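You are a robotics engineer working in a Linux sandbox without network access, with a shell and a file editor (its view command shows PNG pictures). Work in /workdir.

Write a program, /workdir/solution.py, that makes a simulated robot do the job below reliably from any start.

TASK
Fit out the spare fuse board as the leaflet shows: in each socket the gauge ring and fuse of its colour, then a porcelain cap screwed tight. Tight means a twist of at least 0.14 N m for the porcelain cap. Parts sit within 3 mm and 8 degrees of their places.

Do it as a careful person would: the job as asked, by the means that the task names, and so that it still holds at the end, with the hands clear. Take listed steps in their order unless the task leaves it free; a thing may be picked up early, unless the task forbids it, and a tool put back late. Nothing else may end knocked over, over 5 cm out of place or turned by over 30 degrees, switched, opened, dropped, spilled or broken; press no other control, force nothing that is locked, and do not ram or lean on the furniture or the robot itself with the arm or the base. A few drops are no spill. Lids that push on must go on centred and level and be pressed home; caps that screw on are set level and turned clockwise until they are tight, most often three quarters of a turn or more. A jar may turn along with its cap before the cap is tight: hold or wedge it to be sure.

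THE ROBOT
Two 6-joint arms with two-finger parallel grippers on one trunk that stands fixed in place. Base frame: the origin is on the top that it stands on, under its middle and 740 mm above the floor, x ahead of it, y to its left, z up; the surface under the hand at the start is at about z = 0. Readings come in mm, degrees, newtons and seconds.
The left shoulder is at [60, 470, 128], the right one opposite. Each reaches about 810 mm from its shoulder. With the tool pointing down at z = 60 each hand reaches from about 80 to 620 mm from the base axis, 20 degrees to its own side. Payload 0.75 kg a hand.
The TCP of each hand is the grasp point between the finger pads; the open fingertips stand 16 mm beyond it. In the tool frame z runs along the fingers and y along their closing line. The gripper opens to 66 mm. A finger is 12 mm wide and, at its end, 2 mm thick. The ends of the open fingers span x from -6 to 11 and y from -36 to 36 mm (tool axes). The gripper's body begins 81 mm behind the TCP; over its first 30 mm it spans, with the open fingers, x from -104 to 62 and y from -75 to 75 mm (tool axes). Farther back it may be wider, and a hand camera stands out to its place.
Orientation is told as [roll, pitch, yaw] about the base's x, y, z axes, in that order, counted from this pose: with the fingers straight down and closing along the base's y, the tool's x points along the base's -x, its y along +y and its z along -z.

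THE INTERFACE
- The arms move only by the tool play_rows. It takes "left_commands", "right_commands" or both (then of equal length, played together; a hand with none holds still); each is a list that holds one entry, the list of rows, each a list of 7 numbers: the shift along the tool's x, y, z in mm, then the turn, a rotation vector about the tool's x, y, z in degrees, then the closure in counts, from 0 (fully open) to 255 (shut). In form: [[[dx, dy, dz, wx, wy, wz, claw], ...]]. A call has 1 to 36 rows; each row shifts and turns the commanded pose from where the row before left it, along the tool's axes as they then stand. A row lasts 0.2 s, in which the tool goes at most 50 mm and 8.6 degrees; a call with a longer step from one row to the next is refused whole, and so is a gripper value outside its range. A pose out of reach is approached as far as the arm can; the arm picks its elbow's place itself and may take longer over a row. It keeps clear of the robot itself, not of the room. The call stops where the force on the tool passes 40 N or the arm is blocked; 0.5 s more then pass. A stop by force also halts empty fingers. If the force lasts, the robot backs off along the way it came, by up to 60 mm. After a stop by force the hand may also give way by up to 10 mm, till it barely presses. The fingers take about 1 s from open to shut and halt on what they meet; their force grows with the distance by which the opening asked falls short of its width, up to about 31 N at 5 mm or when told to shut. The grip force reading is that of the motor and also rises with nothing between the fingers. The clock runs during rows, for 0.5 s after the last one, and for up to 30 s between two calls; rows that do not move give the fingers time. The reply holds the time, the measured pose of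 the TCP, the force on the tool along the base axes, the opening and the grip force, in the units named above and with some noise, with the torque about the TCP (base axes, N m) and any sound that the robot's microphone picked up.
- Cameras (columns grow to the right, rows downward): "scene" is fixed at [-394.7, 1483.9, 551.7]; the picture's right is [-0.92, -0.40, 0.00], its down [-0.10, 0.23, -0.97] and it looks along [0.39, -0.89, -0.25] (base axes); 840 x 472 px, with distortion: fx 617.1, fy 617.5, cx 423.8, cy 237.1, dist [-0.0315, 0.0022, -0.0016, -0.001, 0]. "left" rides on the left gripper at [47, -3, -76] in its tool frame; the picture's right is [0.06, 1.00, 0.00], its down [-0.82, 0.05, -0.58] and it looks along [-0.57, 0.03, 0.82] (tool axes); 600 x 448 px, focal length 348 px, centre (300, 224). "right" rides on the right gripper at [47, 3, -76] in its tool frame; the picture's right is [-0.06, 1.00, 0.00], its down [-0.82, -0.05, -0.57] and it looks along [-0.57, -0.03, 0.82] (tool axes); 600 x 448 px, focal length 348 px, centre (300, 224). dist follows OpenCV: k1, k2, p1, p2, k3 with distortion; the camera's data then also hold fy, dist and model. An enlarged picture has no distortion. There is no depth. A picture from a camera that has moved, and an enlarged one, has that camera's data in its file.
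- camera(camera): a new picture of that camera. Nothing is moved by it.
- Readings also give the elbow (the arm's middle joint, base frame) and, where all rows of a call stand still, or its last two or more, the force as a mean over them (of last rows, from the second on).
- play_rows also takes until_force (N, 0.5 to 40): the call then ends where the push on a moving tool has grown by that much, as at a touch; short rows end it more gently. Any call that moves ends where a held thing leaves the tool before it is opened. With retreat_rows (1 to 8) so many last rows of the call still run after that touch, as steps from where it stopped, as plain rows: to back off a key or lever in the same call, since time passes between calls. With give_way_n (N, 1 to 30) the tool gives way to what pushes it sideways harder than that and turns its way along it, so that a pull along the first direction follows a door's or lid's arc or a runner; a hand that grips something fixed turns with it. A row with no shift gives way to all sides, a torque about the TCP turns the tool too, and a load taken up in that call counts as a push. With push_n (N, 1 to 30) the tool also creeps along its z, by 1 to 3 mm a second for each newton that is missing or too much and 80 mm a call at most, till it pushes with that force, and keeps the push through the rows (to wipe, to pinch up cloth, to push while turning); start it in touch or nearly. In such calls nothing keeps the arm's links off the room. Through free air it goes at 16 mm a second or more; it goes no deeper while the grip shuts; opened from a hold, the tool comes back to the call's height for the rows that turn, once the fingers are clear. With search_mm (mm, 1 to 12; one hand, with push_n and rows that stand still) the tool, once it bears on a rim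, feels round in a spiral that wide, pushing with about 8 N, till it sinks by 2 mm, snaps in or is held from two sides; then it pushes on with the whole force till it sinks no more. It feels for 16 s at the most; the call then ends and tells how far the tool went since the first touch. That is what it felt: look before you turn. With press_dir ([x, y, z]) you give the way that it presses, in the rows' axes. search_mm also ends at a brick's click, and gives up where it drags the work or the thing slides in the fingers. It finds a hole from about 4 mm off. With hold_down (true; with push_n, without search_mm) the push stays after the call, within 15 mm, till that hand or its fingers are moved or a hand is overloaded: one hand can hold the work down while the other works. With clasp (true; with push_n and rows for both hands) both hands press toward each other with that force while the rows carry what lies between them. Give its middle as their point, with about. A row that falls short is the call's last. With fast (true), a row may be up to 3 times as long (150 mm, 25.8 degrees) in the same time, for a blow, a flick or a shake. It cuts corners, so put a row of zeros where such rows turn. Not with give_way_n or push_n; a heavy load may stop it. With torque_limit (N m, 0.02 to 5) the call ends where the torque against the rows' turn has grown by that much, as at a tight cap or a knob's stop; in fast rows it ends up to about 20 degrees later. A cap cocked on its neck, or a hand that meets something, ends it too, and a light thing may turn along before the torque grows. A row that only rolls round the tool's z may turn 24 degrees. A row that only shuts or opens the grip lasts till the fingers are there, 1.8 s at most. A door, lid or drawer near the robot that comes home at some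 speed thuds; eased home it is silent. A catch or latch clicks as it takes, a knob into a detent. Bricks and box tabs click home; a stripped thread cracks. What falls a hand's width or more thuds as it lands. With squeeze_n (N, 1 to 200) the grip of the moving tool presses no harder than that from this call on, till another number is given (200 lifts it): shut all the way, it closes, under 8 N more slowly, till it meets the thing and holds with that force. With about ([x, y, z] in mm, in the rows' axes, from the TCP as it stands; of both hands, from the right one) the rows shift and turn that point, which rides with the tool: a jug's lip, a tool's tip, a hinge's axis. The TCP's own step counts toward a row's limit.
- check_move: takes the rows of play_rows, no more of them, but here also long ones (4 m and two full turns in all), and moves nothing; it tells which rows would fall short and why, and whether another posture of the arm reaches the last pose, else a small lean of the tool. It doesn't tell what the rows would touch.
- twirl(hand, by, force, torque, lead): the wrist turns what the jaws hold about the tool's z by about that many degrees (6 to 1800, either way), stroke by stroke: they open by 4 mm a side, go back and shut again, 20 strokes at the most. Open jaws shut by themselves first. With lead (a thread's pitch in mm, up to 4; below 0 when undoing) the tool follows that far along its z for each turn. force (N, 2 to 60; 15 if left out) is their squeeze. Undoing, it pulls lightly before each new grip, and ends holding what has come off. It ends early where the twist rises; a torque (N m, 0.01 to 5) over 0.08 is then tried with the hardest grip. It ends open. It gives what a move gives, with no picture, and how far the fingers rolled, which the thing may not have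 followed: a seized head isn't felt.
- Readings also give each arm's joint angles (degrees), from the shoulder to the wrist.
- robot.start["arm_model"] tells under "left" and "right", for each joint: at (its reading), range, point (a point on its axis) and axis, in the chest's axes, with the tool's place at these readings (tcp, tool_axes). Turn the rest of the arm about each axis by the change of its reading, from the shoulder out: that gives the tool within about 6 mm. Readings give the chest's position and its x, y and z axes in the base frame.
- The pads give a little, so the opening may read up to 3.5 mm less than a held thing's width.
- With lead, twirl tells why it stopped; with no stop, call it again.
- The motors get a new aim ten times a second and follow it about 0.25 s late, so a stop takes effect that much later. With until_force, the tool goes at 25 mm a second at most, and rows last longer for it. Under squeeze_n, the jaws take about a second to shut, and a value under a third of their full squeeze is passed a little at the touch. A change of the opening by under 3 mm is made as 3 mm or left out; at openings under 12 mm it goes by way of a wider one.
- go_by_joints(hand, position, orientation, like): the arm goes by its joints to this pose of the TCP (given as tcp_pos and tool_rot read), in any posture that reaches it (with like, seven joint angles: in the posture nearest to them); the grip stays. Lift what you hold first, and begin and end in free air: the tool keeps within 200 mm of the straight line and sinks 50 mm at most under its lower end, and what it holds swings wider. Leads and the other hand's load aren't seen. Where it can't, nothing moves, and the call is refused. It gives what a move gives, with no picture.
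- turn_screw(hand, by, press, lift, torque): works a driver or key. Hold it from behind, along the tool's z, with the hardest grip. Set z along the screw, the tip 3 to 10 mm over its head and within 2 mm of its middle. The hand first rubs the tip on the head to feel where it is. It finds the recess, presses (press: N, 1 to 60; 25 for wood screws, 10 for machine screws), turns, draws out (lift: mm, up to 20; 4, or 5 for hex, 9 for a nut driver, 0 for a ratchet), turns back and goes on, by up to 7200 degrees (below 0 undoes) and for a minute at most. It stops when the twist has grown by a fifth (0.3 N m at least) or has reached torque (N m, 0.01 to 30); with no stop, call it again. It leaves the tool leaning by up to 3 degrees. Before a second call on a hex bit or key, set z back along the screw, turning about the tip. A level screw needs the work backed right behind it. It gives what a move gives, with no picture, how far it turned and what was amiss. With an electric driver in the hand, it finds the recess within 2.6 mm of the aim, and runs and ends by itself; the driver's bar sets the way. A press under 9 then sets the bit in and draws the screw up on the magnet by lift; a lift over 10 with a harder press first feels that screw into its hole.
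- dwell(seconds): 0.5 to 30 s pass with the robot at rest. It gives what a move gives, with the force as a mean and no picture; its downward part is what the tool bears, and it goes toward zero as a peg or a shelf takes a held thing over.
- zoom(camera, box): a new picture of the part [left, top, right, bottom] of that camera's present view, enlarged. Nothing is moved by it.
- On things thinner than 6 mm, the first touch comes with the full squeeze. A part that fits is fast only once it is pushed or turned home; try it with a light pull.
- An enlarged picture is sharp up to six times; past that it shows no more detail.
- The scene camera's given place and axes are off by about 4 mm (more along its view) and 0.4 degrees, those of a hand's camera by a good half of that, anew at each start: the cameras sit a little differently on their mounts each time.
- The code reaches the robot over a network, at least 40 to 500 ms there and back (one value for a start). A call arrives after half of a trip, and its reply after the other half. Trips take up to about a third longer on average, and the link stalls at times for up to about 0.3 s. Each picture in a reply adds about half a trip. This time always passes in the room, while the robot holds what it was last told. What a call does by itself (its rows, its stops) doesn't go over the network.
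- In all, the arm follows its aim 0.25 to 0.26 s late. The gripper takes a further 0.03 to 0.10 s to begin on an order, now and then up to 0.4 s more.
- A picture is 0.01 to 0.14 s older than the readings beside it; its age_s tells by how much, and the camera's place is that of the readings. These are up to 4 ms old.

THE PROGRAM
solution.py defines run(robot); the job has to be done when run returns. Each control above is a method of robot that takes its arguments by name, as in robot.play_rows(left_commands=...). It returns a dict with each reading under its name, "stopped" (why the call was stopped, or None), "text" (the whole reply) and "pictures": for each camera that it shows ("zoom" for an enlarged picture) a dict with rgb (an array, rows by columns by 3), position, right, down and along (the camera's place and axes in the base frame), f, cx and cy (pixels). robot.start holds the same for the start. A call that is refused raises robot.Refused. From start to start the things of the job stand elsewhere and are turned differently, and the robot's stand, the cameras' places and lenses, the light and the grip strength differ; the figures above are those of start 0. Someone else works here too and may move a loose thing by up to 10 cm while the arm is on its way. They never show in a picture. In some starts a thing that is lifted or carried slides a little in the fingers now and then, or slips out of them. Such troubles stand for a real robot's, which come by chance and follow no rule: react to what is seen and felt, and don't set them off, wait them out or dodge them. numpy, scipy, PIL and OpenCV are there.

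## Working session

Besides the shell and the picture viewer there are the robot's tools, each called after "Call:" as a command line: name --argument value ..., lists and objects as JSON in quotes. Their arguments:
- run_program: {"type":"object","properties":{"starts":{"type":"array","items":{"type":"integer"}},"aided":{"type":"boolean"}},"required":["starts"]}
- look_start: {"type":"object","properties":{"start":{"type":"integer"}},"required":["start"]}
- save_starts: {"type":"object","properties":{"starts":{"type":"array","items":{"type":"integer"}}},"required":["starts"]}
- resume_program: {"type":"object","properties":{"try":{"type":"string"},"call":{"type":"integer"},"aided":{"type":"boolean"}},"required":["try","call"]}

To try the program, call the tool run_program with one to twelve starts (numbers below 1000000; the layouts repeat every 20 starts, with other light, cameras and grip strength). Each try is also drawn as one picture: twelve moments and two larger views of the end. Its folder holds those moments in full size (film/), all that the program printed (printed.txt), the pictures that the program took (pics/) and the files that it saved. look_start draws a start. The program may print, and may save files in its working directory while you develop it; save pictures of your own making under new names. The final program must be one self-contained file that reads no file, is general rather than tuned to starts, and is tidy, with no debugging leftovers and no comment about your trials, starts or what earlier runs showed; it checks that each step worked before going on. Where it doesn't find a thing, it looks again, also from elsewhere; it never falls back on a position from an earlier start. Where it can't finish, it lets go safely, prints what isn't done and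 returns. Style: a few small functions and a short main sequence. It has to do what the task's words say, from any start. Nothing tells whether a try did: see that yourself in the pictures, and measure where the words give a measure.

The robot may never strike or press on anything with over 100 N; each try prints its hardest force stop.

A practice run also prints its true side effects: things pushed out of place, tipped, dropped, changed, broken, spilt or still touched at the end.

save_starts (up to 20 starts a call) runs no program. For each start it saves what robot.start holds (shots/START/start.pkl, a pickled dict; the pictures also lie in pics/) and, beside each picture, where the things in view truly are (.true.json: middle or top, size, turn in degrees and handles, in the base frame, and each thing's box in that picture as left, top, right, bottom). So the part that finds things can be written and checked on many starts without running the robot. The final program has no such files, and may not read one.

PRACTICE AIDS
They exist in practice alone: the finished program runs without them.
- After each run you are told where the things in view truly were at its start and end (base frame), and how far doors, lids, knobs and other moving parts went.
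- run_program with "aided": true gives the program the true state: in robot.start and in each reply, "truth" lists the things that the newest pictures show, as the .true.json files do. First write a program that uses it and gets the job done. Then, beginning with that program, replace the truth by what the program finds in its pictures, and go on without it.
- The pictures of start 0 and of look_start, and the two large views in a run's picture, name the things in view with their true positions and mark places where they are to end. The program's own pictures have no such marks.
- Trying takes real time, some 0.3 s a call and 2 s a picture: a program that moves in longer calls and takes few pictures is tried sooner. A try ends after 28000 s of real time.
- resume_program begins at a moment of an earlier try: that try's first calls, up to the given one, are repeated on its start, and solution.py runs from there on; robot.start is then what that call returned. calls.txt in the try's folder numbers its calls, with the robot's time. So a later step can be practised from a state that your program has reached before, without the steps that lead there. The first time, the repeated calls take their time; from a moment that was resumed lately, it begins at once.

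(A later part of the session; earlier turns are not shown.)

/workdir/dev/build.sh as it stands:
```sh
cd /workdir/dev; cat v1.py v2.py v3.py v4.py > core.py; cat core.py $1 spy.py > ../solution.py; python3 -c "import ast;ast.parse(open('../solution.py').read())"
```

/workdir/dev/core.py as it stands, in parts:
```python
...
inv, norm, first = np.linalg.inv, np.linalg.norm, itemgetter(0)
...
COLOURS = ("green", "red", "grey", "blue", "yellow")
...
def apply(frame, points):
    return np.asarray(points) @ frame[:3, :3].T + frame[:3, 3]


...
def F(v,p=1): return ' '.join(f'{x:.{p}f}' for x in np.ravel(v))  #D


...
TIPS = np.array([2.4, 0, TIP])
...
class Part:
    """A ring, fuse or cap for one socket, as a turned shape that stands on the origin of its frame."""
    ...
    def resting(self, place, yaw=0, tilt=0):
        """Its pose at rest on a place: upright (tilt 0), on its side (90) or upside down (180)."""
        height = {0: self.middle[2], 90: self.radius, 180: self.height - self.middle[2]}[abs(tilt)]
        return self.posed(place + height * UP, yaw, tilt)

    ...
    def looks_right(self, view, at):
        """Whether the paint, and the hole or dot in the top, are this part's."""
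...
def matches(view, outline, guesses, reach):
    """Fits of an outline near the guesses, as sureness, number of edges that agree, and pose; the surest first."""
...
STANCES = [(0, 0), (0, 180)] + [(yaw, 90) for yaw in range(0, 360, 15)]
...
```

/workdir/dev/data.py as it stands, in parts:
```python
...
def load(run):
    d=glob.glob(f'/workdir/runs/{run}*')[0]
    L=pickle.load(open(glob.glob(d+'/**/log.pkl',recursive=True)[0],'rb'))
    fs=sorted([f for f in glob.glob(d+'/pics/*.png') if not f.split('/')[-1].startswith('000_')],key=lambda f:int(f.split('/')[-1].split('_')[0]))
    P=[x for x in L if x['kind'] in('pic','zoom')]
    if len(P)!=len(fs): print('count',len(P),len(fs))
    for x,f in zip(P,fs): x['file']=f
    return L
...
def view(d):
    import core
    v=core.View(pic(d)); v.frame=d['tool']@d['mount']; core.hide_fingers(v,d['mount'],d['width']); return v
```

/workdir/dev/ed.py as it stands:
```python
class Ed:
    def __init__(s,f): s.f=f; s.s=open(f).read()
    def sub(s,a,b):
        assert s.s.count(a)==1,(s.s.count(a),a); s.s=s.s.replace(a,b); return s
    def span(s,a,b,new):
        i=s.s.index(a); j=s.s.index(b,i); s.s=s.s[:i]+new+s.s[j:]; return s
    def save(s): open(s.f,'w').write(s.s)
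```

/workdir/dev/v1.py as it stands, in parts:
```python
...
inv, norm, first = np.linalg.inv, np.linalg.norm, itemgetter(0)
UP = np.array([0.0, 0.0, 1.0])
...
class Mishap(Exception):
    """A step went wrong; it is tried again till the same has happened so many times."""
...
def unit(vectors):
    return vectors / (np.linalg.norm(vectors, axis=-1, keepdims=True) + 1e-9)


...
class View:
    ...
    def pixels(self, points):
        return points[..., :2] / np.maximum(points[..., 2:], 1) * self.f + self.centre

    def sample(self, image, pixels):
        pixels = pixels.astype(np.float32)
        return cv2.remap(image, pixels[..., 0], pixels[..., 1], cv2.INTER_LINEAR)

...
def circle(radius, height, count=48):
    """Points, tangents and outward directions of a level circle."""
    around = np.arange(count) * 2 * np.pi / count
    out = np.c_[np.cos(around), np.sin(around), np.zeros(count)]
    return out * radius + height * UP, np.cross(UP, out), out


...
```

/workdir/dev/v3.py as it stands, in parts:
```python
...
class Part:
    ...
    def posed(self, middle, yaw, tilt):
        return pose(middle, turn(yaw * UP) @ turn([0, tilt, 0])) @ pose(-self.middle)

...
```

```bash
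cd /workdir/dev; cat v2.py v3.py
```

```text
DOWN = np.diag([-1.0, 1.0, -1.0])
JOINTS = [0, 1, 3, 4, 5, 6]
TIP, WIDE, REACH = 16.1, 66.0, 594.0
TIPS = np.array([2.4, 0, TIP])


def tool_at(tips, yaw, lean=0.0):
    """Tool pose with the fingertips at a point, the camera facing along yaw and the fingers leaning that way."""
    return pose(tips, turn(yaw * UP) @ turn([0, -lean, 0]) @ DOWN) @ pose(-TIPS)


def raised(frame, height):
    return pose(height * UP) @ frame


class Arm:
    """One arm: its kinematics, the errors of its readings, and moves that allow for friction."""

    def __init__(self, robot, side, board):
        self.robot, self.side, self.sign, self.board = robot, side, 1 if side == "left" else -1, board
        model, chest = robot.start["arm_model"][side], np.array(robot.start["chest position"])
        self.zero, self.axes = np.array(model["at"])[JOINTS], unit(np.array(model["axis"])[JOINTS])
        self.pivots = np.array(model["point"])[JOINTS] + chest
        self.rest = pose(model["tcp"] + chest, turn(angles(np.transpose(model["tool_axes"]))))
        self.limits = np.array(model["range"])[JOINTS].T
        self.q, self.opening, self.held, self.dropped, self.other = self.zero, WIDE, None, False, None
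        self.offset, self.lag = np.zeros(6), np.zeros(6)
        self.note(robot.start)
        self.command = self.forward(self.q)
        view = View(robot.start["pictures"][side])
        fingers = fit(view, partial(finger_outline, self.width), self.command, [3, 3, 3, 0.1, 0.1, 0.1], (20, 14, 10, 6, 4, 3, 2, 1.5))[0]
        self.told_mount, self.mount = inv(self.command) @ view.frame, inv(fingers) @ view.frame
        self.wrist = apply(inv(self.rest), self.pivots[4])

    def chain(self, q):
        frames = [np.eye(4)]
        for swing, pivot in zip(turn(self.axes * (q - self.zero)[:, None]), self.pivots):
            frames.append(frames[-1] @ pose(pivot - swing @ pivot, swing))
        return frames

    def forward(self, q):
        return self.chain(q)[-1] @ self.rest

    def jacobian(self, q):
        frames = self.chain(q)
        axes = np.array([frame[:3, :3] @ axis for frame, axis in zip(frames, self.axes)])
        levers = (frames[-1] @ self.rest)[:3, 3] - [apply(frame, pivot) for frame, pivot in zip(frames, self.pivots)]
        return np.c_[np.radians(np.cross(axes, levers)), axes].T

    def joints(self, goal, q):
        for _ in range(40):
            now = self.forward(q)
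            error = np.r_[goal[:3, 3] - now[:3, 3], angles(goal[:3, :3] @ now[:3, :3].T)]
            if np.abs(error).max() < 0.005:
                break
            step = np.linalg.lstsq(self.jacobian(q), error, rcond=1e-3)[0]
            q = q + step * min(1, 15 / (np.abs(step).max() + 1e-9))
            q[2] = max(q[2], 18)
        return q

    @property
    def tool(self):
        return self.forward(self.q + self.offset)

    def bearing(self, point):
        return heading(*(point - self.pivots[1])[:2])

    def distance(self, point):
        return norm((point - self.pivots[1])[:2])

    def roll(self, goal):
        """How far the wrist is wound in a pose."""
        return wrapped(heading(goal[1, 1], -goal[0, 1]) - self.bearing(goal[:3, 3]))

    def stretch(self, goal):
        return norm(apply(goal, self.wrist) - self.pivots[1])

    def lean_for(self, tips):
        """The least lean with which the fingertips get to a point."""
        return next((lean for lean in range(60) if self.stretch(tool_at(tips, self.bearing(tips), lean)) < REACH - 6), 60)

    def within_reach(self, goal):
        """The pose, leaned about the fingertips where it lies too far from the arm's base or too near it."""
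        tips = apply(goal, TIPS)
        room = (145 if abs(self.roll(goal)) < 12 else 190) * (tips[2] < 100)
        swing = turn(turn(self.bearing(tips) * UP) @ [0, 0.5 if self.distance(tips) < 300 else -0.5, 0])
        for _ in range(80):
            if self.stretch(goal) < REACH and self.distance(apply(goal, -60 * UP)) > room:
                return goal
            goal = pose(tips - swing @ tips, swing) @ goal
        raise Mishap("a place is out of reach")

    def note(self, reply):
        axes = Rotation.from_euler("xyz", reply[self.side + "_tool_rot"], degrees=True).as_matrix() @ DOWN
        self.q = self.joints(pose(reply[self.side + "_tcp_pos"], axes), np.array(reply[self.side + "_joint angles"])[JOINTS])
        self.width = reply[self.side + "_grip_width"]
        return reply

    def play(self, poses, **options):
        for start in range(0, len(poses), 36):
            batch = poses[start:start + 36]
            steps = [inv(last) @ goal for last, goal in zip([self.command, *batch], batch)]
            rows = [[*step[:3, 3].tolist(), *angles(step[:3, :3]).tolist(), 255 * (1 - self.opening / WIDE)] for step in steps]
            reply = self.note(self.robot.play_rows(**{self.side + "_commands": [rows]}, **options))
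            short = "out of reach" in reply["text"]
            self.command = self.forward(self.q) if reply["stopped"] or short else batch[-1]
            if reply["stopped"] or short:
                break
        if self.held is not None and (self.width < 15 or "left the tool" in reply["text"]):
            self.held, self.dropped = None, True
            raise Mishap("it slipped out of the fingers", 10)
        if short or reply["stopped"] and "torque" not in reply["stopped"]:
            raise Mishap("the arm stopped short")
        return reply

    def move(self, *goals, speed=30.0, ease=True, **options):
        """Go through true tool poses in straight lines, leading each joint by its friction."""
        q, last, poses = self.q, self.command, []
        for goal in map(self.within_reach, goals):
            aim = self.joints(goal, q + self.offset) - self.offset
            if (aim < self.limits[0] + 1).any() or (aim > self.limits[1] - 1).any():
                raise Mishap("a joint would pass its limit")
            sag = 0.0033 * self.distance(goal[:3, 3])
            lead = np.where(aim > q, [0.1, 0.1, 0.4, 0.1, 0.2, 0.2], [-0.1, 0.1 - sag, -0.2, -0.1, -0.2, -0.2])
            self.lag, q = np.where(np.abs(aim - q) > [0.03, 0.1, 0.1, 0.1, 0.1, 0.3], lead, self.lag), aim
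            end = self.forward(aim + self.lag)
            shift, swing = end[:3, 3] - last[:3, 3], angles(end[:3, :3] @ last[:3, :3].T)
            rows = max(norm(shift) / speed, norm(swing) / 8)
            shares = np.linspace(0, 1, int(1.5 * rows + 1 if ease else rows) + 2)[1:]
            for share in shares ** 2 * (3 - 2 * shares) if ease else shares:
                poses.append(pose(last[:3, 3] + share * shift, turn(share * swing) @ last[:3, :3]))
            last = end
        reply = self.play(poses, **options)
        if ease and not reply["stopped"]:
            self.command = self.forward(0.3 * q + 0.7 * self.q + self.lag)
        return reply

    def descend(self, point, place, guided=0.0):
        """Ease a point of the tool down to a place, steering it but for the last, guided stretch; gives the height left."""
        pressed, limit = 0.0, max(5, (self.distance(place) / 170) ** 2)
        for count in range(30):
            miss, left = (place - apply(self.tool, point)) * [1, 1, 0], apply(self.tool, point)[2] - place[2]
            if left < 0.6 or pressed > limit:
                break
            if left < guided:
                miss, step = 0 * miss, min(left + 1, 3.5)
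            else:
                step = np.clip((left - guided) / 2, 2, 12) * (norm(miss) < 0.6 + 0.2 * (left - guided) or count > 10)
            fine, wrist = np.clip(miss, -1, 1), apply(self.command, self.wrist)
            swing = turn(0.16 * np.cross(fine, UP))
            self.play([pose(wrist - swing @ wrist + 0.9 * (miss - fine) - step * UP, swing) @ self.command])
            pressed = max(0, pressed + step - 2 * max(0, left + place[2] - apply(self.tool, point)[2]))
            keep(err=apply(self.tool, point) - place, pressed=pressed)  #D
        say("descend", count, F(apply(self.tool, point) - place), F(pressed))  #D
        if pressed > 2:
            self.play([raised(self.command, pressed)])
        return left

    def grip(self, opening, **options):
        self.opening = opening
        self.play([self.command] * 2, **options)

    def look(self, box=None):
        """A picture taken once the arm has come to rest."""
        for _ in range(4):
            if box is None:
                view = View(self.robot.camera(camera=self.side)["pictures"][self.side])
            else:
                view = View(self.robot.zoom(camera=self.side, box=box)["pictures"]["zoom"])
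            before, self.q = self.tool, self.joints(view.frame @ inv(self.told_mount), self.q)
            if norm((self.tool - before)[:3, 3]) < 0.7:
                break
            say("moving", F(norm((self.tool - before)[:3, 3])))  #D
        view.frame = self.tool @ self.mount
        keep(tool=self.tool, mount=self.mount, width=self.width, board=self.board.frame, held=self.held, q=self.q, offset=self.offset)  #D
        hide_fingers(view, self.mount, self.width)
        return view


FINGER = np.array([(13.1, 15.8, TIP - 30), (7.4, 1.6, TIP), (7.4, 0, TIP), (-2.6, 0, TIP), (-14.9, 3.4, TIP - 34)])


def finger(width, side):
    """Corners of a finger's silhouette in the tool frame."""
    return (FINGER + [0, width / 2, 0]) * [1, side, 1]


def finger_outline(width, eye):
    edges = np.vstack([np.c_[start + np.linspace(0.15, 0.85, count)[:, None] * (end - start), np.tile(unit(end - start) * side, (count, 1))]
                       for side in (-1, 1)
                       for start, end, count in zip(finger(width, side), finger(width, side)[1:], (12, 3, 12, 12))])
    return edges[:, :3], edges[:, 3:], -np.ones(len(edges))


class Part:
    """A ring, fuse or cap for one socket, as a turned shape that stands on the origin of its frame."""

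    def __init__(self, kind, index):
        self.kind, self.index, pin = kind, index, 3 + index
        # Tubes: inner and outer radius, bottom, top; the first is the one to grip.
        # Rims: radius, height, and where white lies (1 above, -1 below, 0 unknown).
        if kind == "ring":
            self.tubes = [(pin + 1.95, 12.5, 0, 14), (pin + 0.4, pin + 2, 0, 12.5)]
            rims = [(12.5, 14, 0), (pin + 1.95, 14, 0), (pin + 0.4, 12.5, 0), (12.5, 0, 0)]
            self.height, self.grip, self.seat, self.lean = 14, 7, 28, 12
        elif kind == "fuse":
            self.tubes = [(0, 10.6, 14, 43), (0, pin, 0, 14), (0, 6, 43, 48.8)]
            rims = [(4.5, 49, 0), (6, 48.8, 0), (10.7, 40, 1), (10.7, 21.5, -1), (10.6, 14, 0)]
            self.height, self.grip, self.seat, self.lean = 49, 28, 28, 25
        else:
            self.tubes = [(0, 16.9, 12, 34), (0, 12.8, 0, 12), (6.33, 16.25, 34, 38)]
            rims = [(16.25, 38, 0), (6.33, 38, 0), (4.33, 36, -1), (16.9, 12, 0), (12.8, 12, 1), (12.8, 0, 0), (11.2, 0, 0)]
            self.height, self.grip, self.seat, self.lean = 38, 15, 44, 0
        self.radius, self.middle = self.tubes[0][1], np.mean(self.tubes[0][2:]) * UP
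        self.place, self.misses, self.inserted = np.array([330, -340 if kind == "cap" else 340, 0]), 0, False
        rims = [(*circle(radius, height, 48 if radius > 9 else 24)[:2], sign) for radius, height, sign in rims]
        self.rims = np.vstack([np.c_[points, tangents, np.full(len(points), sign)] for points, tangents, sign in rims])

    def __str__(self):
        return f"{self.kind} for the {COLOURS[self.index]} socket"

    def resting(self, place, yaw=0, tilt=0):
        """Its pose at rest on a place: upright (tilt 0), on its side (90) or upside down (180)."""
        height = {0: self.middle[2], 90: self.radius, 180: self.height - self.middle[2]}[abs(tilt)]
        return self.posed(place + height * UP, yaw, tilt)

    def posed(self, middle, yaw, tilt):
        return pose(middle, turn(yaw * UP) @ turn([0, tilt, 0])) @ pose(-self.middle)

    def outline(self, eye, screens=()):
        """The rims and flanks that show from a point, past the part itself and other tubes round it."""
        edges = [self.rims]
        for _, radius, bottom, top in self.tubes:
            for side in (-1, 1):
                around = np.arctan2(eye[1], eye[0]) + side * np.arccos(min(1, radius / (norm(eye[:2]) + 1e-6)))
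                edges += [[radius * np.cos(around), radius * np.sin(around), height, *UP, 0] for height in np.arange(bottom + 2, top - 1, 2)]
        edges = np.vstack(edges)
        rays = edges[:, None, :3] + unit(eye - edges[:, None, :3]) * 1.4 ** np.arange(-2, 12)[:, None]
        across, along = norm(rays[..., :2], axis=2), rays[..., 2]
        hidden = sum((across > inner) & (across < outer - 0.05) & (along > bottom) & (along < top)
                     for inner, outer, bottom, top in [*self.tubes, *screens]).any(1)
        return edges[~hidden, :3], edges[~hidden, 3:6], edges[~hidden, 6]

    def hide(self, view, at, lowest=0):
        """Blank out of a picture what stands of the part above a height."""
        if lowest < self.height:
            points = np.vstack([circle(radius + 0.5, max(height, lowest), 16)[0] for _, radius, *ends in self.tubes for height in ends])
            view.hide(cv2.convexHull(np.float32(view.pixels(apply(inv(view.frame) @ at, points))))[:, 0])

    def looks_right(self, view, at):
        """Whether the paint, and the hole or dot in the top, are this part's."""
        def colours(radius, height, facing=-1.0):
            points, _, out = circle(radius, height, 24)
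            return view.sample(view.rgb, view.pixels(apply(seen, points[out[:, :2] @ unit(eye[:2]) >= facing]))[None])

        seen = inv(view.frame) @ at
        eye = inv(seen)[:3, 3]
        top, top_shows = colours(3 if self.kind == "fuse" else self.radius - 2.2, self.height), unit(eye - self.height * UP)[2] > 0.4
        hole = np.median(colours(1.5, self.height - 1).max(2)) / (np.median(top.max(2)) + 1)
        if top_shows and (hole < 0.8 if self.kind == "fuse" else hole > 0.6):
            return False
        if self.kind == "cap":
            return top_shows or likeness(200 * colours(12.4, 2, 0.5) / (colours(16.9, 20, 0.5) + 1), BRASS, 0.25).mean() > 0.3
        if self.kind == "fuse":
            paints = [(200 * colours(10.6, 30, 0.7) / (colours(10.6, 18, 0.7) + 1), 0.22),
                      (200 * top / (np.float32(np.percentile(colours(8.5, 43), 70, axis=1)) + 1), 0.11)]
        else:
            paints = [(colours(self.radius, 9, 0.7), 0.35), (top, 0.22)]
        shares = {colour: max(likeness(paint, HUES[colour], pale).mean() for paint, pale in paints[:1 + top_shows]) for colour in HUES}
        colour = max(shares, key=shares.get) if max(shares.values()) > 0.3 else "grey"
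        return colour == COLOURS[self.index]


def matches(view, outline, guesses, reach):
    """Fits of an outline near the guesses, as sureness, number of edges that agree, and pose; the surest first."""
    fits = []
    for at in likeliest(view, outline, guesses, reach)[:40]:
        tilt, size = 0.5 if at[2, 2] > 0.7 else 5, max(1, 250 / norm((at - view.frame)[:3, 3]))
        at, hits = fit(view, outline, at, [2 * size] * 3 + [tilt, tilt, 0.01], (3 * size, 2 * size, 3, 2, 2))
        fits.append((hits.mean() + slide(view, outline, at, 0)[0], hits.sum(), at))
    return sorted(fits, key=first, reverse=True)


def spot_part(view, part, guesses, reach, doubt=0.0):
    """Poses near the guesses in which the picture shows this part, the surest first; doubt tells against tumbled ones."""
    found = []
    for sureness, count, at in matches(view, part.outline, guesses, reach):
        apart = all(norm(apply(at, part.middle) - apply(other, part.middle)) > 1.8 * part.radius for other in found)
        if not found and apart and (sureness > .9 or len(guesses) == 1): say("spot", F(apply(at, part.middle)), "tilt", F(np.degrees(np.arccos(at[2, 2].clip(-1, 1))), 0), count, F(sureness, 2), part.looks_right(view, at)) if reach != 20 or part.looks_right(view, at) else 0  #D
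        if sureness > 0.9 + doubt * (at[2, 2] < 0.7) and count > 45 and apart and part.looks_right(view, at):
            found.append(at)
    return found


def hide_fingers(view, mount, width):
    for side in (-1, 1):
        corners = finger(width, side)
        corners = np.vstack([corners[0] + [0, side * 200, 0], corners, 2.1 * corners[-1] - 1.1 * corners[-2]])
        corners = np.vstack([corners, corners[-1] + [0, side * 200, 0]])
        view.hide(view.pixels(apply(inv(mount), corners)))
View.cand = []  #D
```

```bash
cd /workdir/dev; cat v4.py
```

```text
CLEAR = 112.0
STANCES = [(0, 0), (0, 180)] + [(yaw, 90) for yaw in range(0, 360, 15)]


def travel(arm, goal):
    """Up, across and down to a pose, with the other arm out of the way."""
    if abs(goal[1, 3]) < 300 and abs(arm.other.tool[1, 3]) < 300:
        park(arm.other)
    if norm((goal - arm.tool)[:2, 3]) < 35 and norm(angles((inv(arm.tool) @ goal)[:3, :3])) < 45:
        return arm.move(goal, speed=15)
    way, overs, yaws = [], [], []
    for end in (arm.tool, goal):
        tips = apply(end, TIPS)
        overs.append(np.r_[tips[:2], max(tips[2], CLEAR)])
        yaws.append(arm.bearing(tips) + arm.roll(end))
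        way.append(pose(overs[-1] - tips) @ end if end[2, 2] < -0.85 else tool_at(overs[-1], yaws[-1]))
    if abs(yaws[1] - yaws[0]) > 150:
        way.insert(1, tool_at(np.mean(overs, 0), np.mean(yaws)))
    return arm.move(*way, goal, speed=30 if arm.held is None else 18)


def look_from(arm, tips, yaw=0.0, lean=0.0):
    travel(arm, tool_at(tips, yaw, lean))
    return arm.look()


def park(arm):
    travel(arm, tool_at(np.array([250, 340 * arm.sign, 190]), 0))


def find_board(arm):
    """Look from one place after another till the board shows; gives its pose as seen."""
    for x, y in ((-50, 90), (-120, 90), (20, 120), (-50, 0), (-120, 200)):
        at = arm.board.spot(look_from(arm, apply(arm.board.frame, [x, y * arm.sign, 200]), 0, -5))
        if at is not None:
            return at
    raise Mishap("the board is not in sight")


def reconcile(arms, sights):
    """Set the joints' errors and the board's pose so that all sights of it agree; gives the worst misfit."""
    def misfit(values):
        board.frame = pose([*values[:2], 0], turn(values[2] * UP))
        arms[0].offset, arms[1].offset = np.reshape(values[3:], (2, 6))
        errors = [inv(board.frame) @ arm.forward(q + arm.offset) @ seen for arm, q, seen in sights]
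        return np.concatenate([values[3:] / 2] + [np.r_[error[:3, 3], 3 * angles(error[:3, :3])] for error in errors])

    board = arms[0].board
    return np.abs(misfit(least_squares(misfit, np.r_[board.frame[:2, 3], np.zeros(13)], loss="soft_l1", f_scale=2).x)).max()


def calibrate(arms, attempt):
    """Learn the errors of the arms' readings, and the board's place, from several views of the board."""
    board, sights = arms[0].board, []
    for arm in arms:
        at = find_board(arm)
        sights.append((arm, arm.q, inv(arm.tool) @ at))
        for x, y, z, yaw, lean in ((-60, 60, 140, 0, 0), (-170, 60, 150, 0, 15), (-130, 200, 170, -45, 10)):
            reconcile(arms, sights)
            at = board.spot(look_from(arm, apply(board.frame, [x, y * arm.sign, z + 8 * attempt]), yaw * arm.sign, lean))
            if at is not None:
                sights.append((arm, arm.q, inv(arm.tool) @ at))
    say("cal", len(sights), F(reconcile(arms, sights)), F(arms[0].offset), "|", F(arms[1].offset))  #D
    if reconcile(arms, sights) > 7 + 2 * attempt or len(sights) < 7 - attempt:
        reconcile(arms, sights[-1:])
        raise Mishap("the views of it disagree")


def grip_yaw(arm, part, at):
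    """Along a lying part; else clear of the leaflet, and another way after each miss."""
    bearing = arm.bearing(at[:3, 3])
    if abs(at[2, 2]) < 0.7:
        return bearing + np.clip(wrapped(heading(*at[:2, 2]) - bearing), -165, 165)
    return bearing * (at[0, 3] < arm.board.frame[0, 3]) + 55 * arm.sign * (part.misses % 3) * (arm.distance(at[:3, 3]) > 200)


def tipping_yaw(arm, place):
    """The way in which the hand can lean far to and fro without straightening its wrist."""
    return arm.bearing(place) - 40 * arm.sign


def inspect(arm, part, at):
    """Bring the hand over a part; gives its pose as seen from there, or None."""
    middle = apply(at, part.middle)
    view = look_from(arm, middle + (part.height / 2 + 45) * UP, grip_yaw(arm, part, at))
    guesses = [at] + [part.resting(np.r_[middle[:2], 3], *stance) for stance in STANCES if at[2, 2] < 0.7]
    return next(iter(spot_part(view, part, guesses, 16, 0.2)), None)


def find(arms, part, tumbled):
    """Search the table, from where the part was last; gives the arm that is now over it, and its pose."""
    for arm in sorted(arms, key=lambda arm: -arm.sign * part.place[1]):
        lookouts = [part.place[:2] - [50, 0]] + [np.array([x, y * arm.sign]) for x in range(60, 500, 95) for y in (320, 140, 520)]
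        for tips in [np.r_[each, 210] for each in sorted(lookouts, key=lambda each: norm(each - lookouts[0]))]:
            if not 140 < arm.distance(tips) < 540:
                continue
            view = look_from(arm, tips)
            places = [place for place in square(200, 40) + [tips[0] + 160, tips[1], 5]
                      if place[0] < tips[0] + 210 and 90 < arm.distance(place) < 620 and arm.board.is_clear_of(place)]
            guesses = [part.resting(place, *stance) for place in places for stance in STANCES[:None if tumbled else 1]]
            for at in sorted(spot_part(view, part, guesses, 20), key=lambda at: norm(at[:3, 3] - part.place)):
                at = inspect(arm, part, at)
                if at is not None:
                    return arm, at
                part.misses += 1
    raise Mishap("it is not in sight")


def grasp(arm, part, at, lean=0):
    """Close in on the part, take a last look and shut the fingers on it."""
    part.place, yaw = apply(at, part.middle), grip_yaw(arm, part, at) if lean >= 0 else tipping_yaw(arm, at[:3, 3])
    part.misses += 1
    arm.opening = 2 * part.radius + 16
    travel(arm, tool_at(part.place + part.middle + 8 * UP, yaw, lean))
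    sureness, count, at = matches(arm.look(), part.outline, [at], 7)[0]
    say("last", F(apply(at, part.middle)), count, F(sureness, 2))  #D
    if sureness < 0.85 or count < 45:
        raise Mishap("it is not where it was")
    upright, middle = at[2, 2] > 0.7, apply(at, part.middle)
    if arm.descend(TIPS, apply(at, part.grip * UP) if upright else middle - 5 * UP) > 0.4 * part.radius + 1:
        raise Mishap("the fingers do not get round it")
    held = inv(arm.tool) @ part.posed(middle, yaw, heading(at[2, 2], at[:3, 2] @ turn(yaw * UP)[:, 0]))
    held[1, 3] = 0
    arm.grip(0, squeeze_n=200)
    say("gripped", F(arm.width), F(held[:3, 3]))  #D
    if abs(arm.width - 2 * part.radius + 1) > 3:
        raise Mishap("it is not in the grip")
    arm.held, part.misses = held, 0


def carry(arm, part, at):
    """Bring the held part to a pose and see how it lies in the fingers; gives the picture, or None if that is unclear."""
    travel(arm, at @ inv(arm.held))
    view = arm.look()
    guesses = [arm.tool @ arm.held @ part.posed(part.middle, 0, tilt) for tilt in (0, -8, 8)]
    guesses = [guesses[0], *likeliest(view, part.outline, guesses, 13, arm.tool[:3, [0, 2, 1]])]
    fits = [fit(view, part.outline, guess, [2, 0.5, 2, 0.5, 3, 0.01], (10, 6, 4, 3, 2, 2)) for guess in guesses]
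    at, hits = next(each for each in fits if each[1].sum() >= 0.92 * max(hits.sum() for _, hits in fits))
    d = inv(arm.tool @ arm.held) @ at; say("held", F(arm.width), hits.sum(), F(hits.mean(), 2), "d", F(d[:3, 3]), "r", F(angles(d[:3, :3])), [int(h.sum()) for _, h in fits])  #D
    if hits.sum() < 30 or hits.mean() < 0.55:
        return None
    arm.held = inv(arm.tool) @ at
    part.hide(view, at)
    return view


def let_go(arm, part):
    arm.held = None
    arm.grip(2 * part.radius + 16)
    arm.move(raised(arm.tool, part.height - part.grip + 12), speed=10)
    arm.opening = WIDE


def set_down(arm, part, place, lean=0):
    """Put the held part on the table, in the resting pose that comes nearest with this lean; gives that pose."""
    axis = (tool_at(place, 0, lean) @ arm.held)[:3, 2]
    at = part.resting(place, tipping_yaw(arm, place), 90 * round(heading(axis[2], axis[0]) / 90))
    carry(arm, part, raised(at, 16))
    part.place = place
    arm.descend(arm.held[:3, 3], at[:3, 3] - 2 * UP, 6)
    let_go(arm, part)
    return at


def revisit(arm, part, at):
    at = inspect(arm, part, at)
    if at is None:
        raise Mishap("it did not stay as it was put")
    return at


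def stand_up(arm, part, at):
    """Lay a tumbled part ready on a free spot, and tip it there by quarter turns till it stands."""
    spot = arm.board.free_spot(60 * arm.sign)
    for _ in range(5):
        if at[2, 2] > 0.7:
            return at
        in_line = at[2, 2] < -0.7 or abs(wrapped(heading(*at[:2, 2]) - tipping_yaw(arm, spot))) < 12
        ready = in_line and norm((apply(at, part.middle) - spot)[:2]) < 25
        say("stand_up", F(at[2, 2]), ready)  #D
        grasp(arm, part, at, -40 * ready)
        at = revisit(arm, part, set_down(arm, part, spot, 50 * ready))
    raise Mishap("it will not stand")


def lean_at_socket(arm, part):
    return arm.lean_for(arm.board.socket(part.index, CLEAR))


def fetch(arms, part, tumbled):
    """Get the part, upright, into a hand that reaches its socket; gives that arm."""
    arm, at = find(arms, part, tumbled)
    at = stand_up(arm, part, at)
    lean = lean_at_socket(arm, part)
    taker = arm.other if lean > max(part.lean, lean_at_socket(arm.other, part)) else arm
    if taker is not arm or arm.distance(at[:3, 3]) < 145 + 1.5 * lean:
        grasp(arm, part, at)
        at = revisit(taker, part, set_down(arm, part, arm.board.free_spot(0)))
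    grasp(taker, part, at, lean_at_socket(taker, part))
    return taker


def insert(arm, part):
    """Aim the held part at its socket by eye and lower it in; where it meets a rim, lift it and aim again."""
    over, mouth, inside, end = {"ring": (68, 54, 51, 48), "fuse": (62, 42, 36, 29), "cap": (88, 77, 57, 50)}[part.kind]
    for _ in range(4):
        place = arm.board.socket(part.index, over)
        view = carry(arm, part, pose(place, turn(arm.bearing(place) * (lean_at_socket(arm, part) > 0) * UP)))
        if view is None:
            raise Mishap("it lies badly in the fingers")
        arm.board.sight(view, part.index)
        lowest = max(end, SOCKET_TOP + 1 - apply(inv(arm.held), TIPS)[2])
        if lowest + arm.descend(arm.held[:3, 3], arm.board.socket(part.index, lowest), mouth - lowest) < inside:
            part.inserted, part.place = True, place
            return
    raise Mishap("it does not go in")


def screw(arm, part):
    """Turn the cap clockwise about its own axis, stroke by stroke, till it is tight."""
    held, arm.held = arm.held, None
    foot = (arm.tool @ held)[:3, 3] - 2 * UP

    def turned(angle, sunk=0.0):
        return pose(foot - sunk * UP, turn((arm.bearing(foot) + angle) * UP)) @ inv(held)

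    def stroke(start, end, lead, **options):
        steps = np.linspace(start, end, int(abs(end - start) / 30) + 2)[1:]
        return arm.move(*[turned(angle, lead * (start - angle) / 360) for angle in steps], ease=False, **options)

    span = next((angle for angle in range(40, 150, 5) if max(arm.stretch(turned(side * angle)) for side in (-1, 1)) > REACH - 4), 150)
    start, total = arm.roll(arm.tool), 0
    while not stroke(start, -span, 3.6, torque_limit=0.2)["stopped"]:
        total, start = total + start + span, span
        say("stroke", F(total, 0), F((arm.tool @ held)[:3, 3] - foot))  #D
        arm.grip(46)
        held = pose(TIPS - apply(held, part.grip * UP)) @ held
        stroke(-span, span, 0)
        arm.grip(0, squeeze_n=24)
        if total > 1300 or abs(arm.width - 2 * part.radius + 1) > 3:
            raise Mishap("the thread does not take")
    twists = [0]
    while len(twists) < 8 and max(twists) < 0.3:
        twists.append(arm.play([arm.command @ held @ pose(axes=turn(-2 * UP)) @ inv(held)])[arm.side + "_torque"][2])
    say("tight", F(total + start - arm.roll(arm.tool), 0), span, F(twists, 2))  #D
    if max(twists) < 0.22:
        raise Mishap("it is not tight")


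def view_seat(arm, part):
    """Look into the part's socket; gives the part's pose there, or None, and whether it is down on its seat."""
    seat, rim = pose(socket_place(part.index, part.seat)), SOCKET_TOP - part.seat
    outline, found = partial(part.outline, screens=[(11.5, 21.7, -30, rim - 1)]), None
    for ahead, yaw in ((5, 0), (0, -30 * arm.sign)):
        view = look_from(arm, arm.board.socket(part.index, part.seat + max(part.height, rim) + 26) + [ahead, 0, 0], yaw)
        rest = deepcopy(view)
        part.hide(rest, arm.board.frame @ seat, rim)
        home = arm.board.sight(rest, part.index) @ seat
        share, at = max((slide(view, outline, raised(home, height), 3 if part.kind == "fuse" else 1.5) for height in range(-5, 20)), key=first)
        say("seat", F(share, 2), F((at - home)[2, 3]))  #D
        found = at if share > 0.35 else found
        if share > 0.35 and (at - home)[2, 3] < (3.5 if part.kind == "cap" else 6.5):
            return at, True
    return found, False


def press_home(arm, part):
    top = arm.board.socket(part.index, part.seat + part.height)
    arm.grip(0)
    arm.descend(TIPS, top, 16)
    arm.move(raised(arm.tool, 25), speed=10)


def free_hands(arms, part):
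    """Stand on the table what a hand still holds, and open and lift the hands."""
    for arm in arms:
        if arm.held is not None:
            set_down(arm, part, arm.board.free_spot(60 * arm.sign))
        elif arm.opening < WIDE:
            let_go(arm, part)


def fit_part(arms, part, attempt):
    """Put a part in its socket and see that it sits there; after a mishap, go on from what is then seen."""
    say("=====", part.kind, part.index, attempt)  #D
    arm = min(arms, key=lambda arm: arm.distance(arm.board.socket(part.index)))
    if attempt:
        free_hands(arms, part)
        find_board(arm)
    at, seated = view_seat(arm, part) if part.inserted else (None, False)
    if at is None:
        arm = fetch(arms, part, tumbled=attempt > 0 or arm.dropped or arm.other.dropped)
        insert(arm, part)
    elif part.kind == "cap":
        grasp(arm, part, at, lean_at_socket(arm, part))
    elif not seated:
        press_home(arm, part)
    if part.kind == "cap":
        screw(arm, part)
    let_go(arm, part)
    if not view_seat(arm, part)[1]:
        raise Mishap("it is not seated")
    keep(check=(part.kind, part.index))  #D
    arm.board.fitted.append(part)


def withdraw(arms, part, attempt):
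    free_hands(arms, part)
    for arm in arms:
        park(arm)


def persist(robot, name, step, *arguments):
    """Try a step till it works or keeps failing in the same way; gives whether it worked."""
    mishaps = []
    while True:
        try:
            step(*arguments, len(mishaps))
            return True
        except (Mishap, robot.Refused) as mishap:
            say("MISHAP", name, mishap)  #D
            print(f"{name}: {mishap}")
            mishaps.append(str(mishap))
            if mishaps.count(str(mishap)) >= getattr(mishap, "times", 3) or len(mishaps) >= 16:
                return False


def run(robot):
    board = Board()
    arms = right, left = Arm(robot, "right", board), Arm(robot, "left", board)
    right.other, left.other = left, right
    parts = [Part(kind, index) for kind in ("ring", "fuse", "cap") for index in (0, 1, 4, 3, 2)]
    sockets = set(range(5)) if persist(robot, "board", calibrate, arms) else set()
    for part in parts:
        if part.index in sockets and not persist(robot, part, fit_part, arms, part):
            sockets.remove(part.index)
            if not persist(robot, "hands", withdraw, arms, part):
                break
    persist(robot, "hands", withdraw, arms, part)
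    missing = [str(part) for part in parts if part not in board.fitted]
    print("Not done: " + ", ".join(missing) if missing else "All rings, fuses and caps are fitted.")
```

```bash
cd /workdir/dev; cat b8.py; cat data.py; cat spy.py; cat said.py; cat tr.py; ls /workdir; ls /workdir/tries 2>/dev/null | tail -20
```

```text
# close-look sureness of true tumbled parts and of false ones
from data import *
from core import *
import collections
NM={'ring':'gauge ring','fuse':'fuse cartridge','cap':'porcelain cap'}; R=collections.defaultdict(list); rng=np.random.default_rng(0)
for s in (1,3,4,8):
    for d in load(f'016_start{s}'):
        if d.get('look') in(None,'all') or d['tool'][2,3]>150: continue
        c,k=d['look'].split(); part=Part(k,COLOURS.index(c) if k!='cap' else 0); v=view(d); tips=apply(d['tool'],TIPS)
        t=min([t for t in d['truth'] if t['name']==NM[k]],key=lambda t:norm(t['centre'][:2]-tips[:2]))
        def best(p):
            return next(((su,n,np.degrees(np.arccos(at[2,2].clip(-1,1))),at) for su,n,at in matches(v,part.outline,[part.resting(np.r_[p[:2],3],*x) for x in STANCES],16) if n>45 and part.looks_right(v,at)),(0,0,0,np.eye(4)))
        if t['tilt']>20 and d['tool'][2,3]<120: b=best(t['centre']); R[k].append(f"{s}:{d['n']} {b[0]:.2f}"+(f" t{t['tilt']}/{b[2]:.0f}" if abs(t['tilt']-b[2])>8 else ''))
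        if k=='cap' and d['tool'][2,3]>90:
            for _ in range(4):
                b=best(apply(d['tool'],[rng.uniform(-40,5),rng.choice([-1,1])*rng.uniform(35,80),100]))
                if all(norm(apply(b[3],part.middle)[:2]-x['centre'][:2])>25 for x in d['truth'] if x['name']==NM[k]): R['false'].append(round(float(b[0]),2))
R['false']=sorted(R['false'])[-6:]+[len(R['false'])]
for k in R: print(k,*R[k],sep=', ')
import pickle,glob,json,numpy as np,sys
from PIL import Image
sys.path.insert(0,'/workdir/dev')
np.set_printoptions(precision=2,suppress=True,linewidth=200)
def F(v,p=1): return ' '.join(f'{x:.{p}f}' for x in np.ravel(v))
def load(run):
    d=glob.glob(f'/workdir/runs/{run}*')[0]
    L=pickle.load(open(glob.glob(d+'/**/log.pkl',recursive=True)[0],'rb'))
    fs=sorted([f for f in glob.glob(d+'/pics/*.png') if not f.split('/')[-1].startswith('000_')],key=lambda f:int(f.split('/')[-1].split('_')[0]))
    P=[x for x in L if x['kind'] in('pic','zoom')]
    if len(P)!=len(fs): print('count',len(P),len(fs))
    for x,f in zip(P,fs): x['file']=f
    return L
def pic(f):
    if isinstance(f,dict): f=f['file']
    c={k:(np.array(v) if isinstance(v,list) else v) for k,v in json.load(open(f[:-4]+'.json')).items()}
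    c['rgb']=np.array(Image.open(f).convert('RGB')); return c
def view(d):
    import core
    v=core.View(pic(d)); v.frame=d['tool']@d['mount']; core.hide_fingers(v,d['mount'],d['width']); return v


import pickle, time
ARMS=[]; _init=Arm.__init__
def _i(s,*a): _init(s,*a); ARMS.append(s)
Arm.__init__=_i
class Spy:
    def __init__(s,robot): s.r=robot; s.start=robot.start; s.Refused=robot.Refused; s.log=[]; s.add('start',{},robot.start); s.t=time.time()
    def add(s,name,kw,r):
        d={k:v for k,v in r.items() if k not in('pictures','left','right','scene','zoom')}
        d.update(kind={'camera':'pic','play_rows':'play'}.get(name,name),kw=kw,n=len(s.log),state={a.side:{k:((v.frame,len(v.fitted)) if k=='board' else v) for k,v in vars(a).items() if k in('command','lag','offset','mount','told_mount','board','opening','held')} for a in ARMS}); s.log.append(d)
    def __getattr__(s,name):
        def f(**kw):
            r=getattr(s.r,name)(**kw); s.add(name,kw,r); s.truth=r.get('truth'); return r
        return f
    def dump(s): pickle.dump(s.log,open('log.pkl','wb'))
_run=run
def run(robot):
    global SPY
    SPY=Spy(robot)
    try: _run(SPY)
    finally: SPY.dump()
def F(v,p=1): return ' '.join(f'{x:.{p}f}' for x in np.ravel(v))
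def say(*a): SPY.log[-1].setdefault('said',[]).append(' '.join(str(x) for x in a))
def keep(**kw): SPY.log[-1].update(kw)
def trace(view): SPY.log[-1].setdefault('fits',[]).append((view.dbg[0].astype('f2'),view.dbg[2]))
from data import *
L=load(sys.argv[1]); a,b=(int(sys.argv[2]),int(sys.argv[3])) if len(sys.argv)>2 else (0,99999)
for d in L[a:b]:
    if d['stopped']: print(d['n'],'STOP',d['stopped'])
    for s in d.get('said',[]): print(d['n'],s)
# tr.py RUN a b : per call motion
from data import *
L=load(sys.argv[1])
for d in L[int(sys.argv[2]):int(sys.argv[3])]:
    if d['kind'] in('pic','zoom'): print(d['n'],d['kind'],*d.get('said',[])[:1]); continue
    s=d['kw'].get('hand') or ('left' if 'left_commands' in d['kw'] else 'right'); r=np.array(d['kw'].get(s+'_commands',[[[0]*7]])[0])
    print(d['n'],d['kind'],s[0],len(r),'cmd',F(r[:,:6].sum(0)),'| at',F(d[s+'_tcp_pos']),'|',F(d[s+'_tool_rot']),'| f',F(d[s+'_ft_force'],0),'tz',d[s+'_torque'][2],'w',d[s+'_grip_width'],d['stopped'] or '')
dev
pics
runs
shots
solution.py
start0
```

```bash
cd /workdir/dev; sed -e 's/\[part.resting(np.r_\[p\[:2\],3\],\*x) for x in STANCES\]/[part.resting(np.r_[p[:2],3],*x) for x in STANCES]+[part.posed(np.r_[p[:2],part.radius+5],yaw,tilt) for yaw in range(0,360,15) for tilt in (70,110,160)]/' b8.py > b9.py; time python3 b9.py
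```

```text
false, 0.64, 0.66, 0.68, 0.7, 0.71, 1.01, 92
cap, 1:35 1.39, 1:38 1.30, 1:60 1.42, 1:63 1.44, 1:83 1.47, 1:85 1.38, 4:34 1.47, 4:36 1.42, 4:57 1.34, 4:59 1.13, 4:79 1.47, 4:81 1.43, 8:34 1.49, 8:36 1.42, 8:59 1.53, 8:62 1.41, 8:81 1.41, 8:83 1.38
ring, 1:122 1.46, 1:124 1.72, 4:153 1.58 t180/0, 4:156 1.63 t180/0
fuse, 1:170 1.46, 1:172 1.53, 1:191 0.97 t90/163, 1:193 0.97 t90/161, 3:179 1.48, 3:182 1.45, 3:203 1.43, 3:205 1.47, 4:176 1.49, 4:178 1.49, 4:200 1.29, 4:202 1.37, 8:168 1.41, 8:170 1.41, 8:189 1.36, 8:191 1.36
real	2m10.900s
user	3m16.738s
sys	0m1.232s
```

```bash
cd /workdir/dev; cat > b10.py <<'E'
from data import *
from core import *
L=load('016_start1')
for n in (191,193):
    d=L[n]; c,k=d['look'].split(); part=Part(k,COLOURS.index(c)); v=view(d); tips=apply(d['tool'],TIPS)
    t=min([t for t in d['truth'] if t['name']=='fuse cartridge'],key=lambda t:norm(t['centre'][:2]-tips[:2]))
    print(c,k,t['centre'],t['tilt'],d['file'])
    for su,m,at in matches(v,part.outline,[part.resting(np.r_[t['centre'][:2],3],*x) for x in STANCES],16)[:6]:
        print(F(su,2),m,F(apply(at,part.middle)),F(at[:3,2],2),part.looks_right(v,at))
E
python3 b10.py
```

```text
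grey fuse [387.0, 370.0, 16.0] 90 /workdir/runs/016_start1/pics/226_left.png
1.45 138 380.4 374.3 16.4 -0.67 0.74 0.01 False
1.03 96 379.6 373.8 18.1 -0.61 0.79 0.01 False
0.86 73 377.3 377.7 16.5 0.67 -0.74 -0.01 False
0.70 64 388.9 381.1 9.5 -0.73 -0.66 -0.15 False
0.62 53 378.5 376.3 10.4 0.53 -0.85 -0.02 False
0.61 35 376.2 375.4 20.5 0.09 -0.00 -1.00 True
grey fuse [387.0, 370.0, 16.0] 90 /workdir/runs/016_start1/pics/228_left.png
1.50 136 380.4 374.1 16.0 -0.67 0.74 0.01 False
0.91 74 377.3 377.7 15.7 0.67 -0.74 -0.04 True
0.75 72 377.3 372.0 16.1 -0.60 0.80 0.02 False
0.67 62 388.6 380.6 12.7 -0.73 -0.66 -0.17 False
0.61 39 376.0 374.9 18.8 0.09 -0.01 -1.00 True
0.58 56 379.4 368.1 8.9 -0.96 -0.27 -0.11 False
```

```bash
cd /workdir/dev; cat >> b10.py <<'E'
    su,m,at=matches(v,part.outline,[part.resting(np.r_[t['centre'][:2],3],*x) for x in STANCES],16)[0]
    seen=inv(v.frame)@at; eye=inv(seen)[:3,3]
    def colours(radius,height,facing=-1.0):
        points,_,out=circle(radius,height,24)
        return v.sample(v.rgb,v.pixels(apply(seen,points[out[:,:2]@unit(eye[:2])>=facing]))[None])
    print('topshows',unit(eye-49*UP)[2]); print(colours(10.6,30,.7)[0].round(),colours(10.6,18,.7)[0].round()); print(colours(3,49).mean(1),colours(1.5,48).mean(1),np.percentile(colours(8.5,43),70,axis=1))
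E
python3 b10.py
```

```text
grey fuse [387.0, 370.0, 16.0] 90 /workdir/runs/016_start1/pics/226_left.png
1.45 138 380.4 374.3 16.4 -0.67 0.74 0.01 False
1.03 96 379.6 373.8 18.1 -0.61 0.79 0.01 False
0.86 73 377.3 377.7 16.5 0.67 -0.74 -0.01 False
0.70 64 388.9 381.1 9.5 -0.73 -0.66 -0.15 False
0.62 53 378.5 376.3 10.4 0.53 -0.85 -0.02 False
0.61 35 376.2 375.4 20.5 0.09 -0.00 -1.00 True
topshows 0.02899203621305604
[[234. 229. 111.]
 [233. 227. 114.]
 [229. 219.  92.]
 [217. 204.  79.]
 [197. 176.  59.]
 [178. 142.  36.]] [[239. 251. 253.]
 [239. 250. 254.]
 [235. 245. 254.]
 [225. 234. 241.]
 [205. 208. 210.]
 [183. 178. 169.]]
[[94.91 85.43 70.93]] [[100.68  94.99  89.21]] [[176.41 167.63 157.62]]
grey fuse [387.0, 370.0, 16.0] 90 /workdir/runs/016_start1/pics/228_left.png
1.50 136 380.4 374.1 16.0 -0.67 0.74 0.01 False
0.91 74 377.3 377.7 15.7 0.67 -0.74 -0.04 True
0.75 72 377.3 372.0 16.1 -0.60 0.80 0.02 False
0.67 62 388.6 380.6 12.7 -0.73 -0.66 -0.17 False
0.61 39 376.0 374.9 18.8 0.09 -0.01 -1.00 True
0.58 56 379.4 368.1 8.9 -0.96 -0.27 -0.11 False
topshows 0.03078193111487011
[[252. 245. 108.]
 [255. 252. 128.]
 [254. 249. 127.]
 [247. 238.  98.]
 [239. 224.  90.]
 [216. 193.  65.]
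 [190. 151.  40.]] [[254. 255. 255.]
 [255. 254. 254.]
 [254. 254. 255.]
 [254. 254. 254.]
 [247. 254. 255.]
 [224. 228. 230.]
 [191. 184. 171.]]
[[102.33  90.87  75.46]] [[99.5  93.28 86.75]] [[181.95 175.75 161.26]]
```

View /workdir/runs/016_start1/pics/226_left.png

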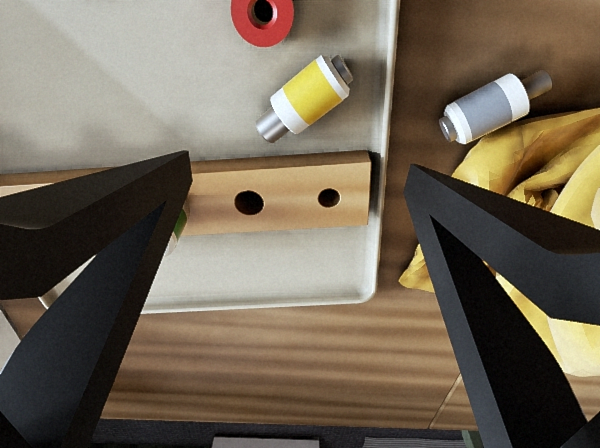

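```bash
cd /workdir/dev; python3 - <<'E'
from ed import Ed
Ed('v4.py').sub('''    guesses = [at] + [part.resting(np.r_[middle[:2], 3], *stance) for stance in STANCES if at[2, 2] < 0.7]
''','''    guesses = [at]
    if at[2, 2] < 0.7:
        guesses += [part.resting(np.r_[middle[:2], 3], *stance) for stance in STANCES]
        guesses += [part.posed(np.r_[middle[:2], part.radius + 5], yaw, tilt) for yaw in range(0, 360, 15) for tilt in (70, 110, 160)]
''').sub('raise Mishap("it is not in sight")','raise Mishap("it is not in sight", 3)').save()
E
sh build.sh
```

```text
(no output)
```

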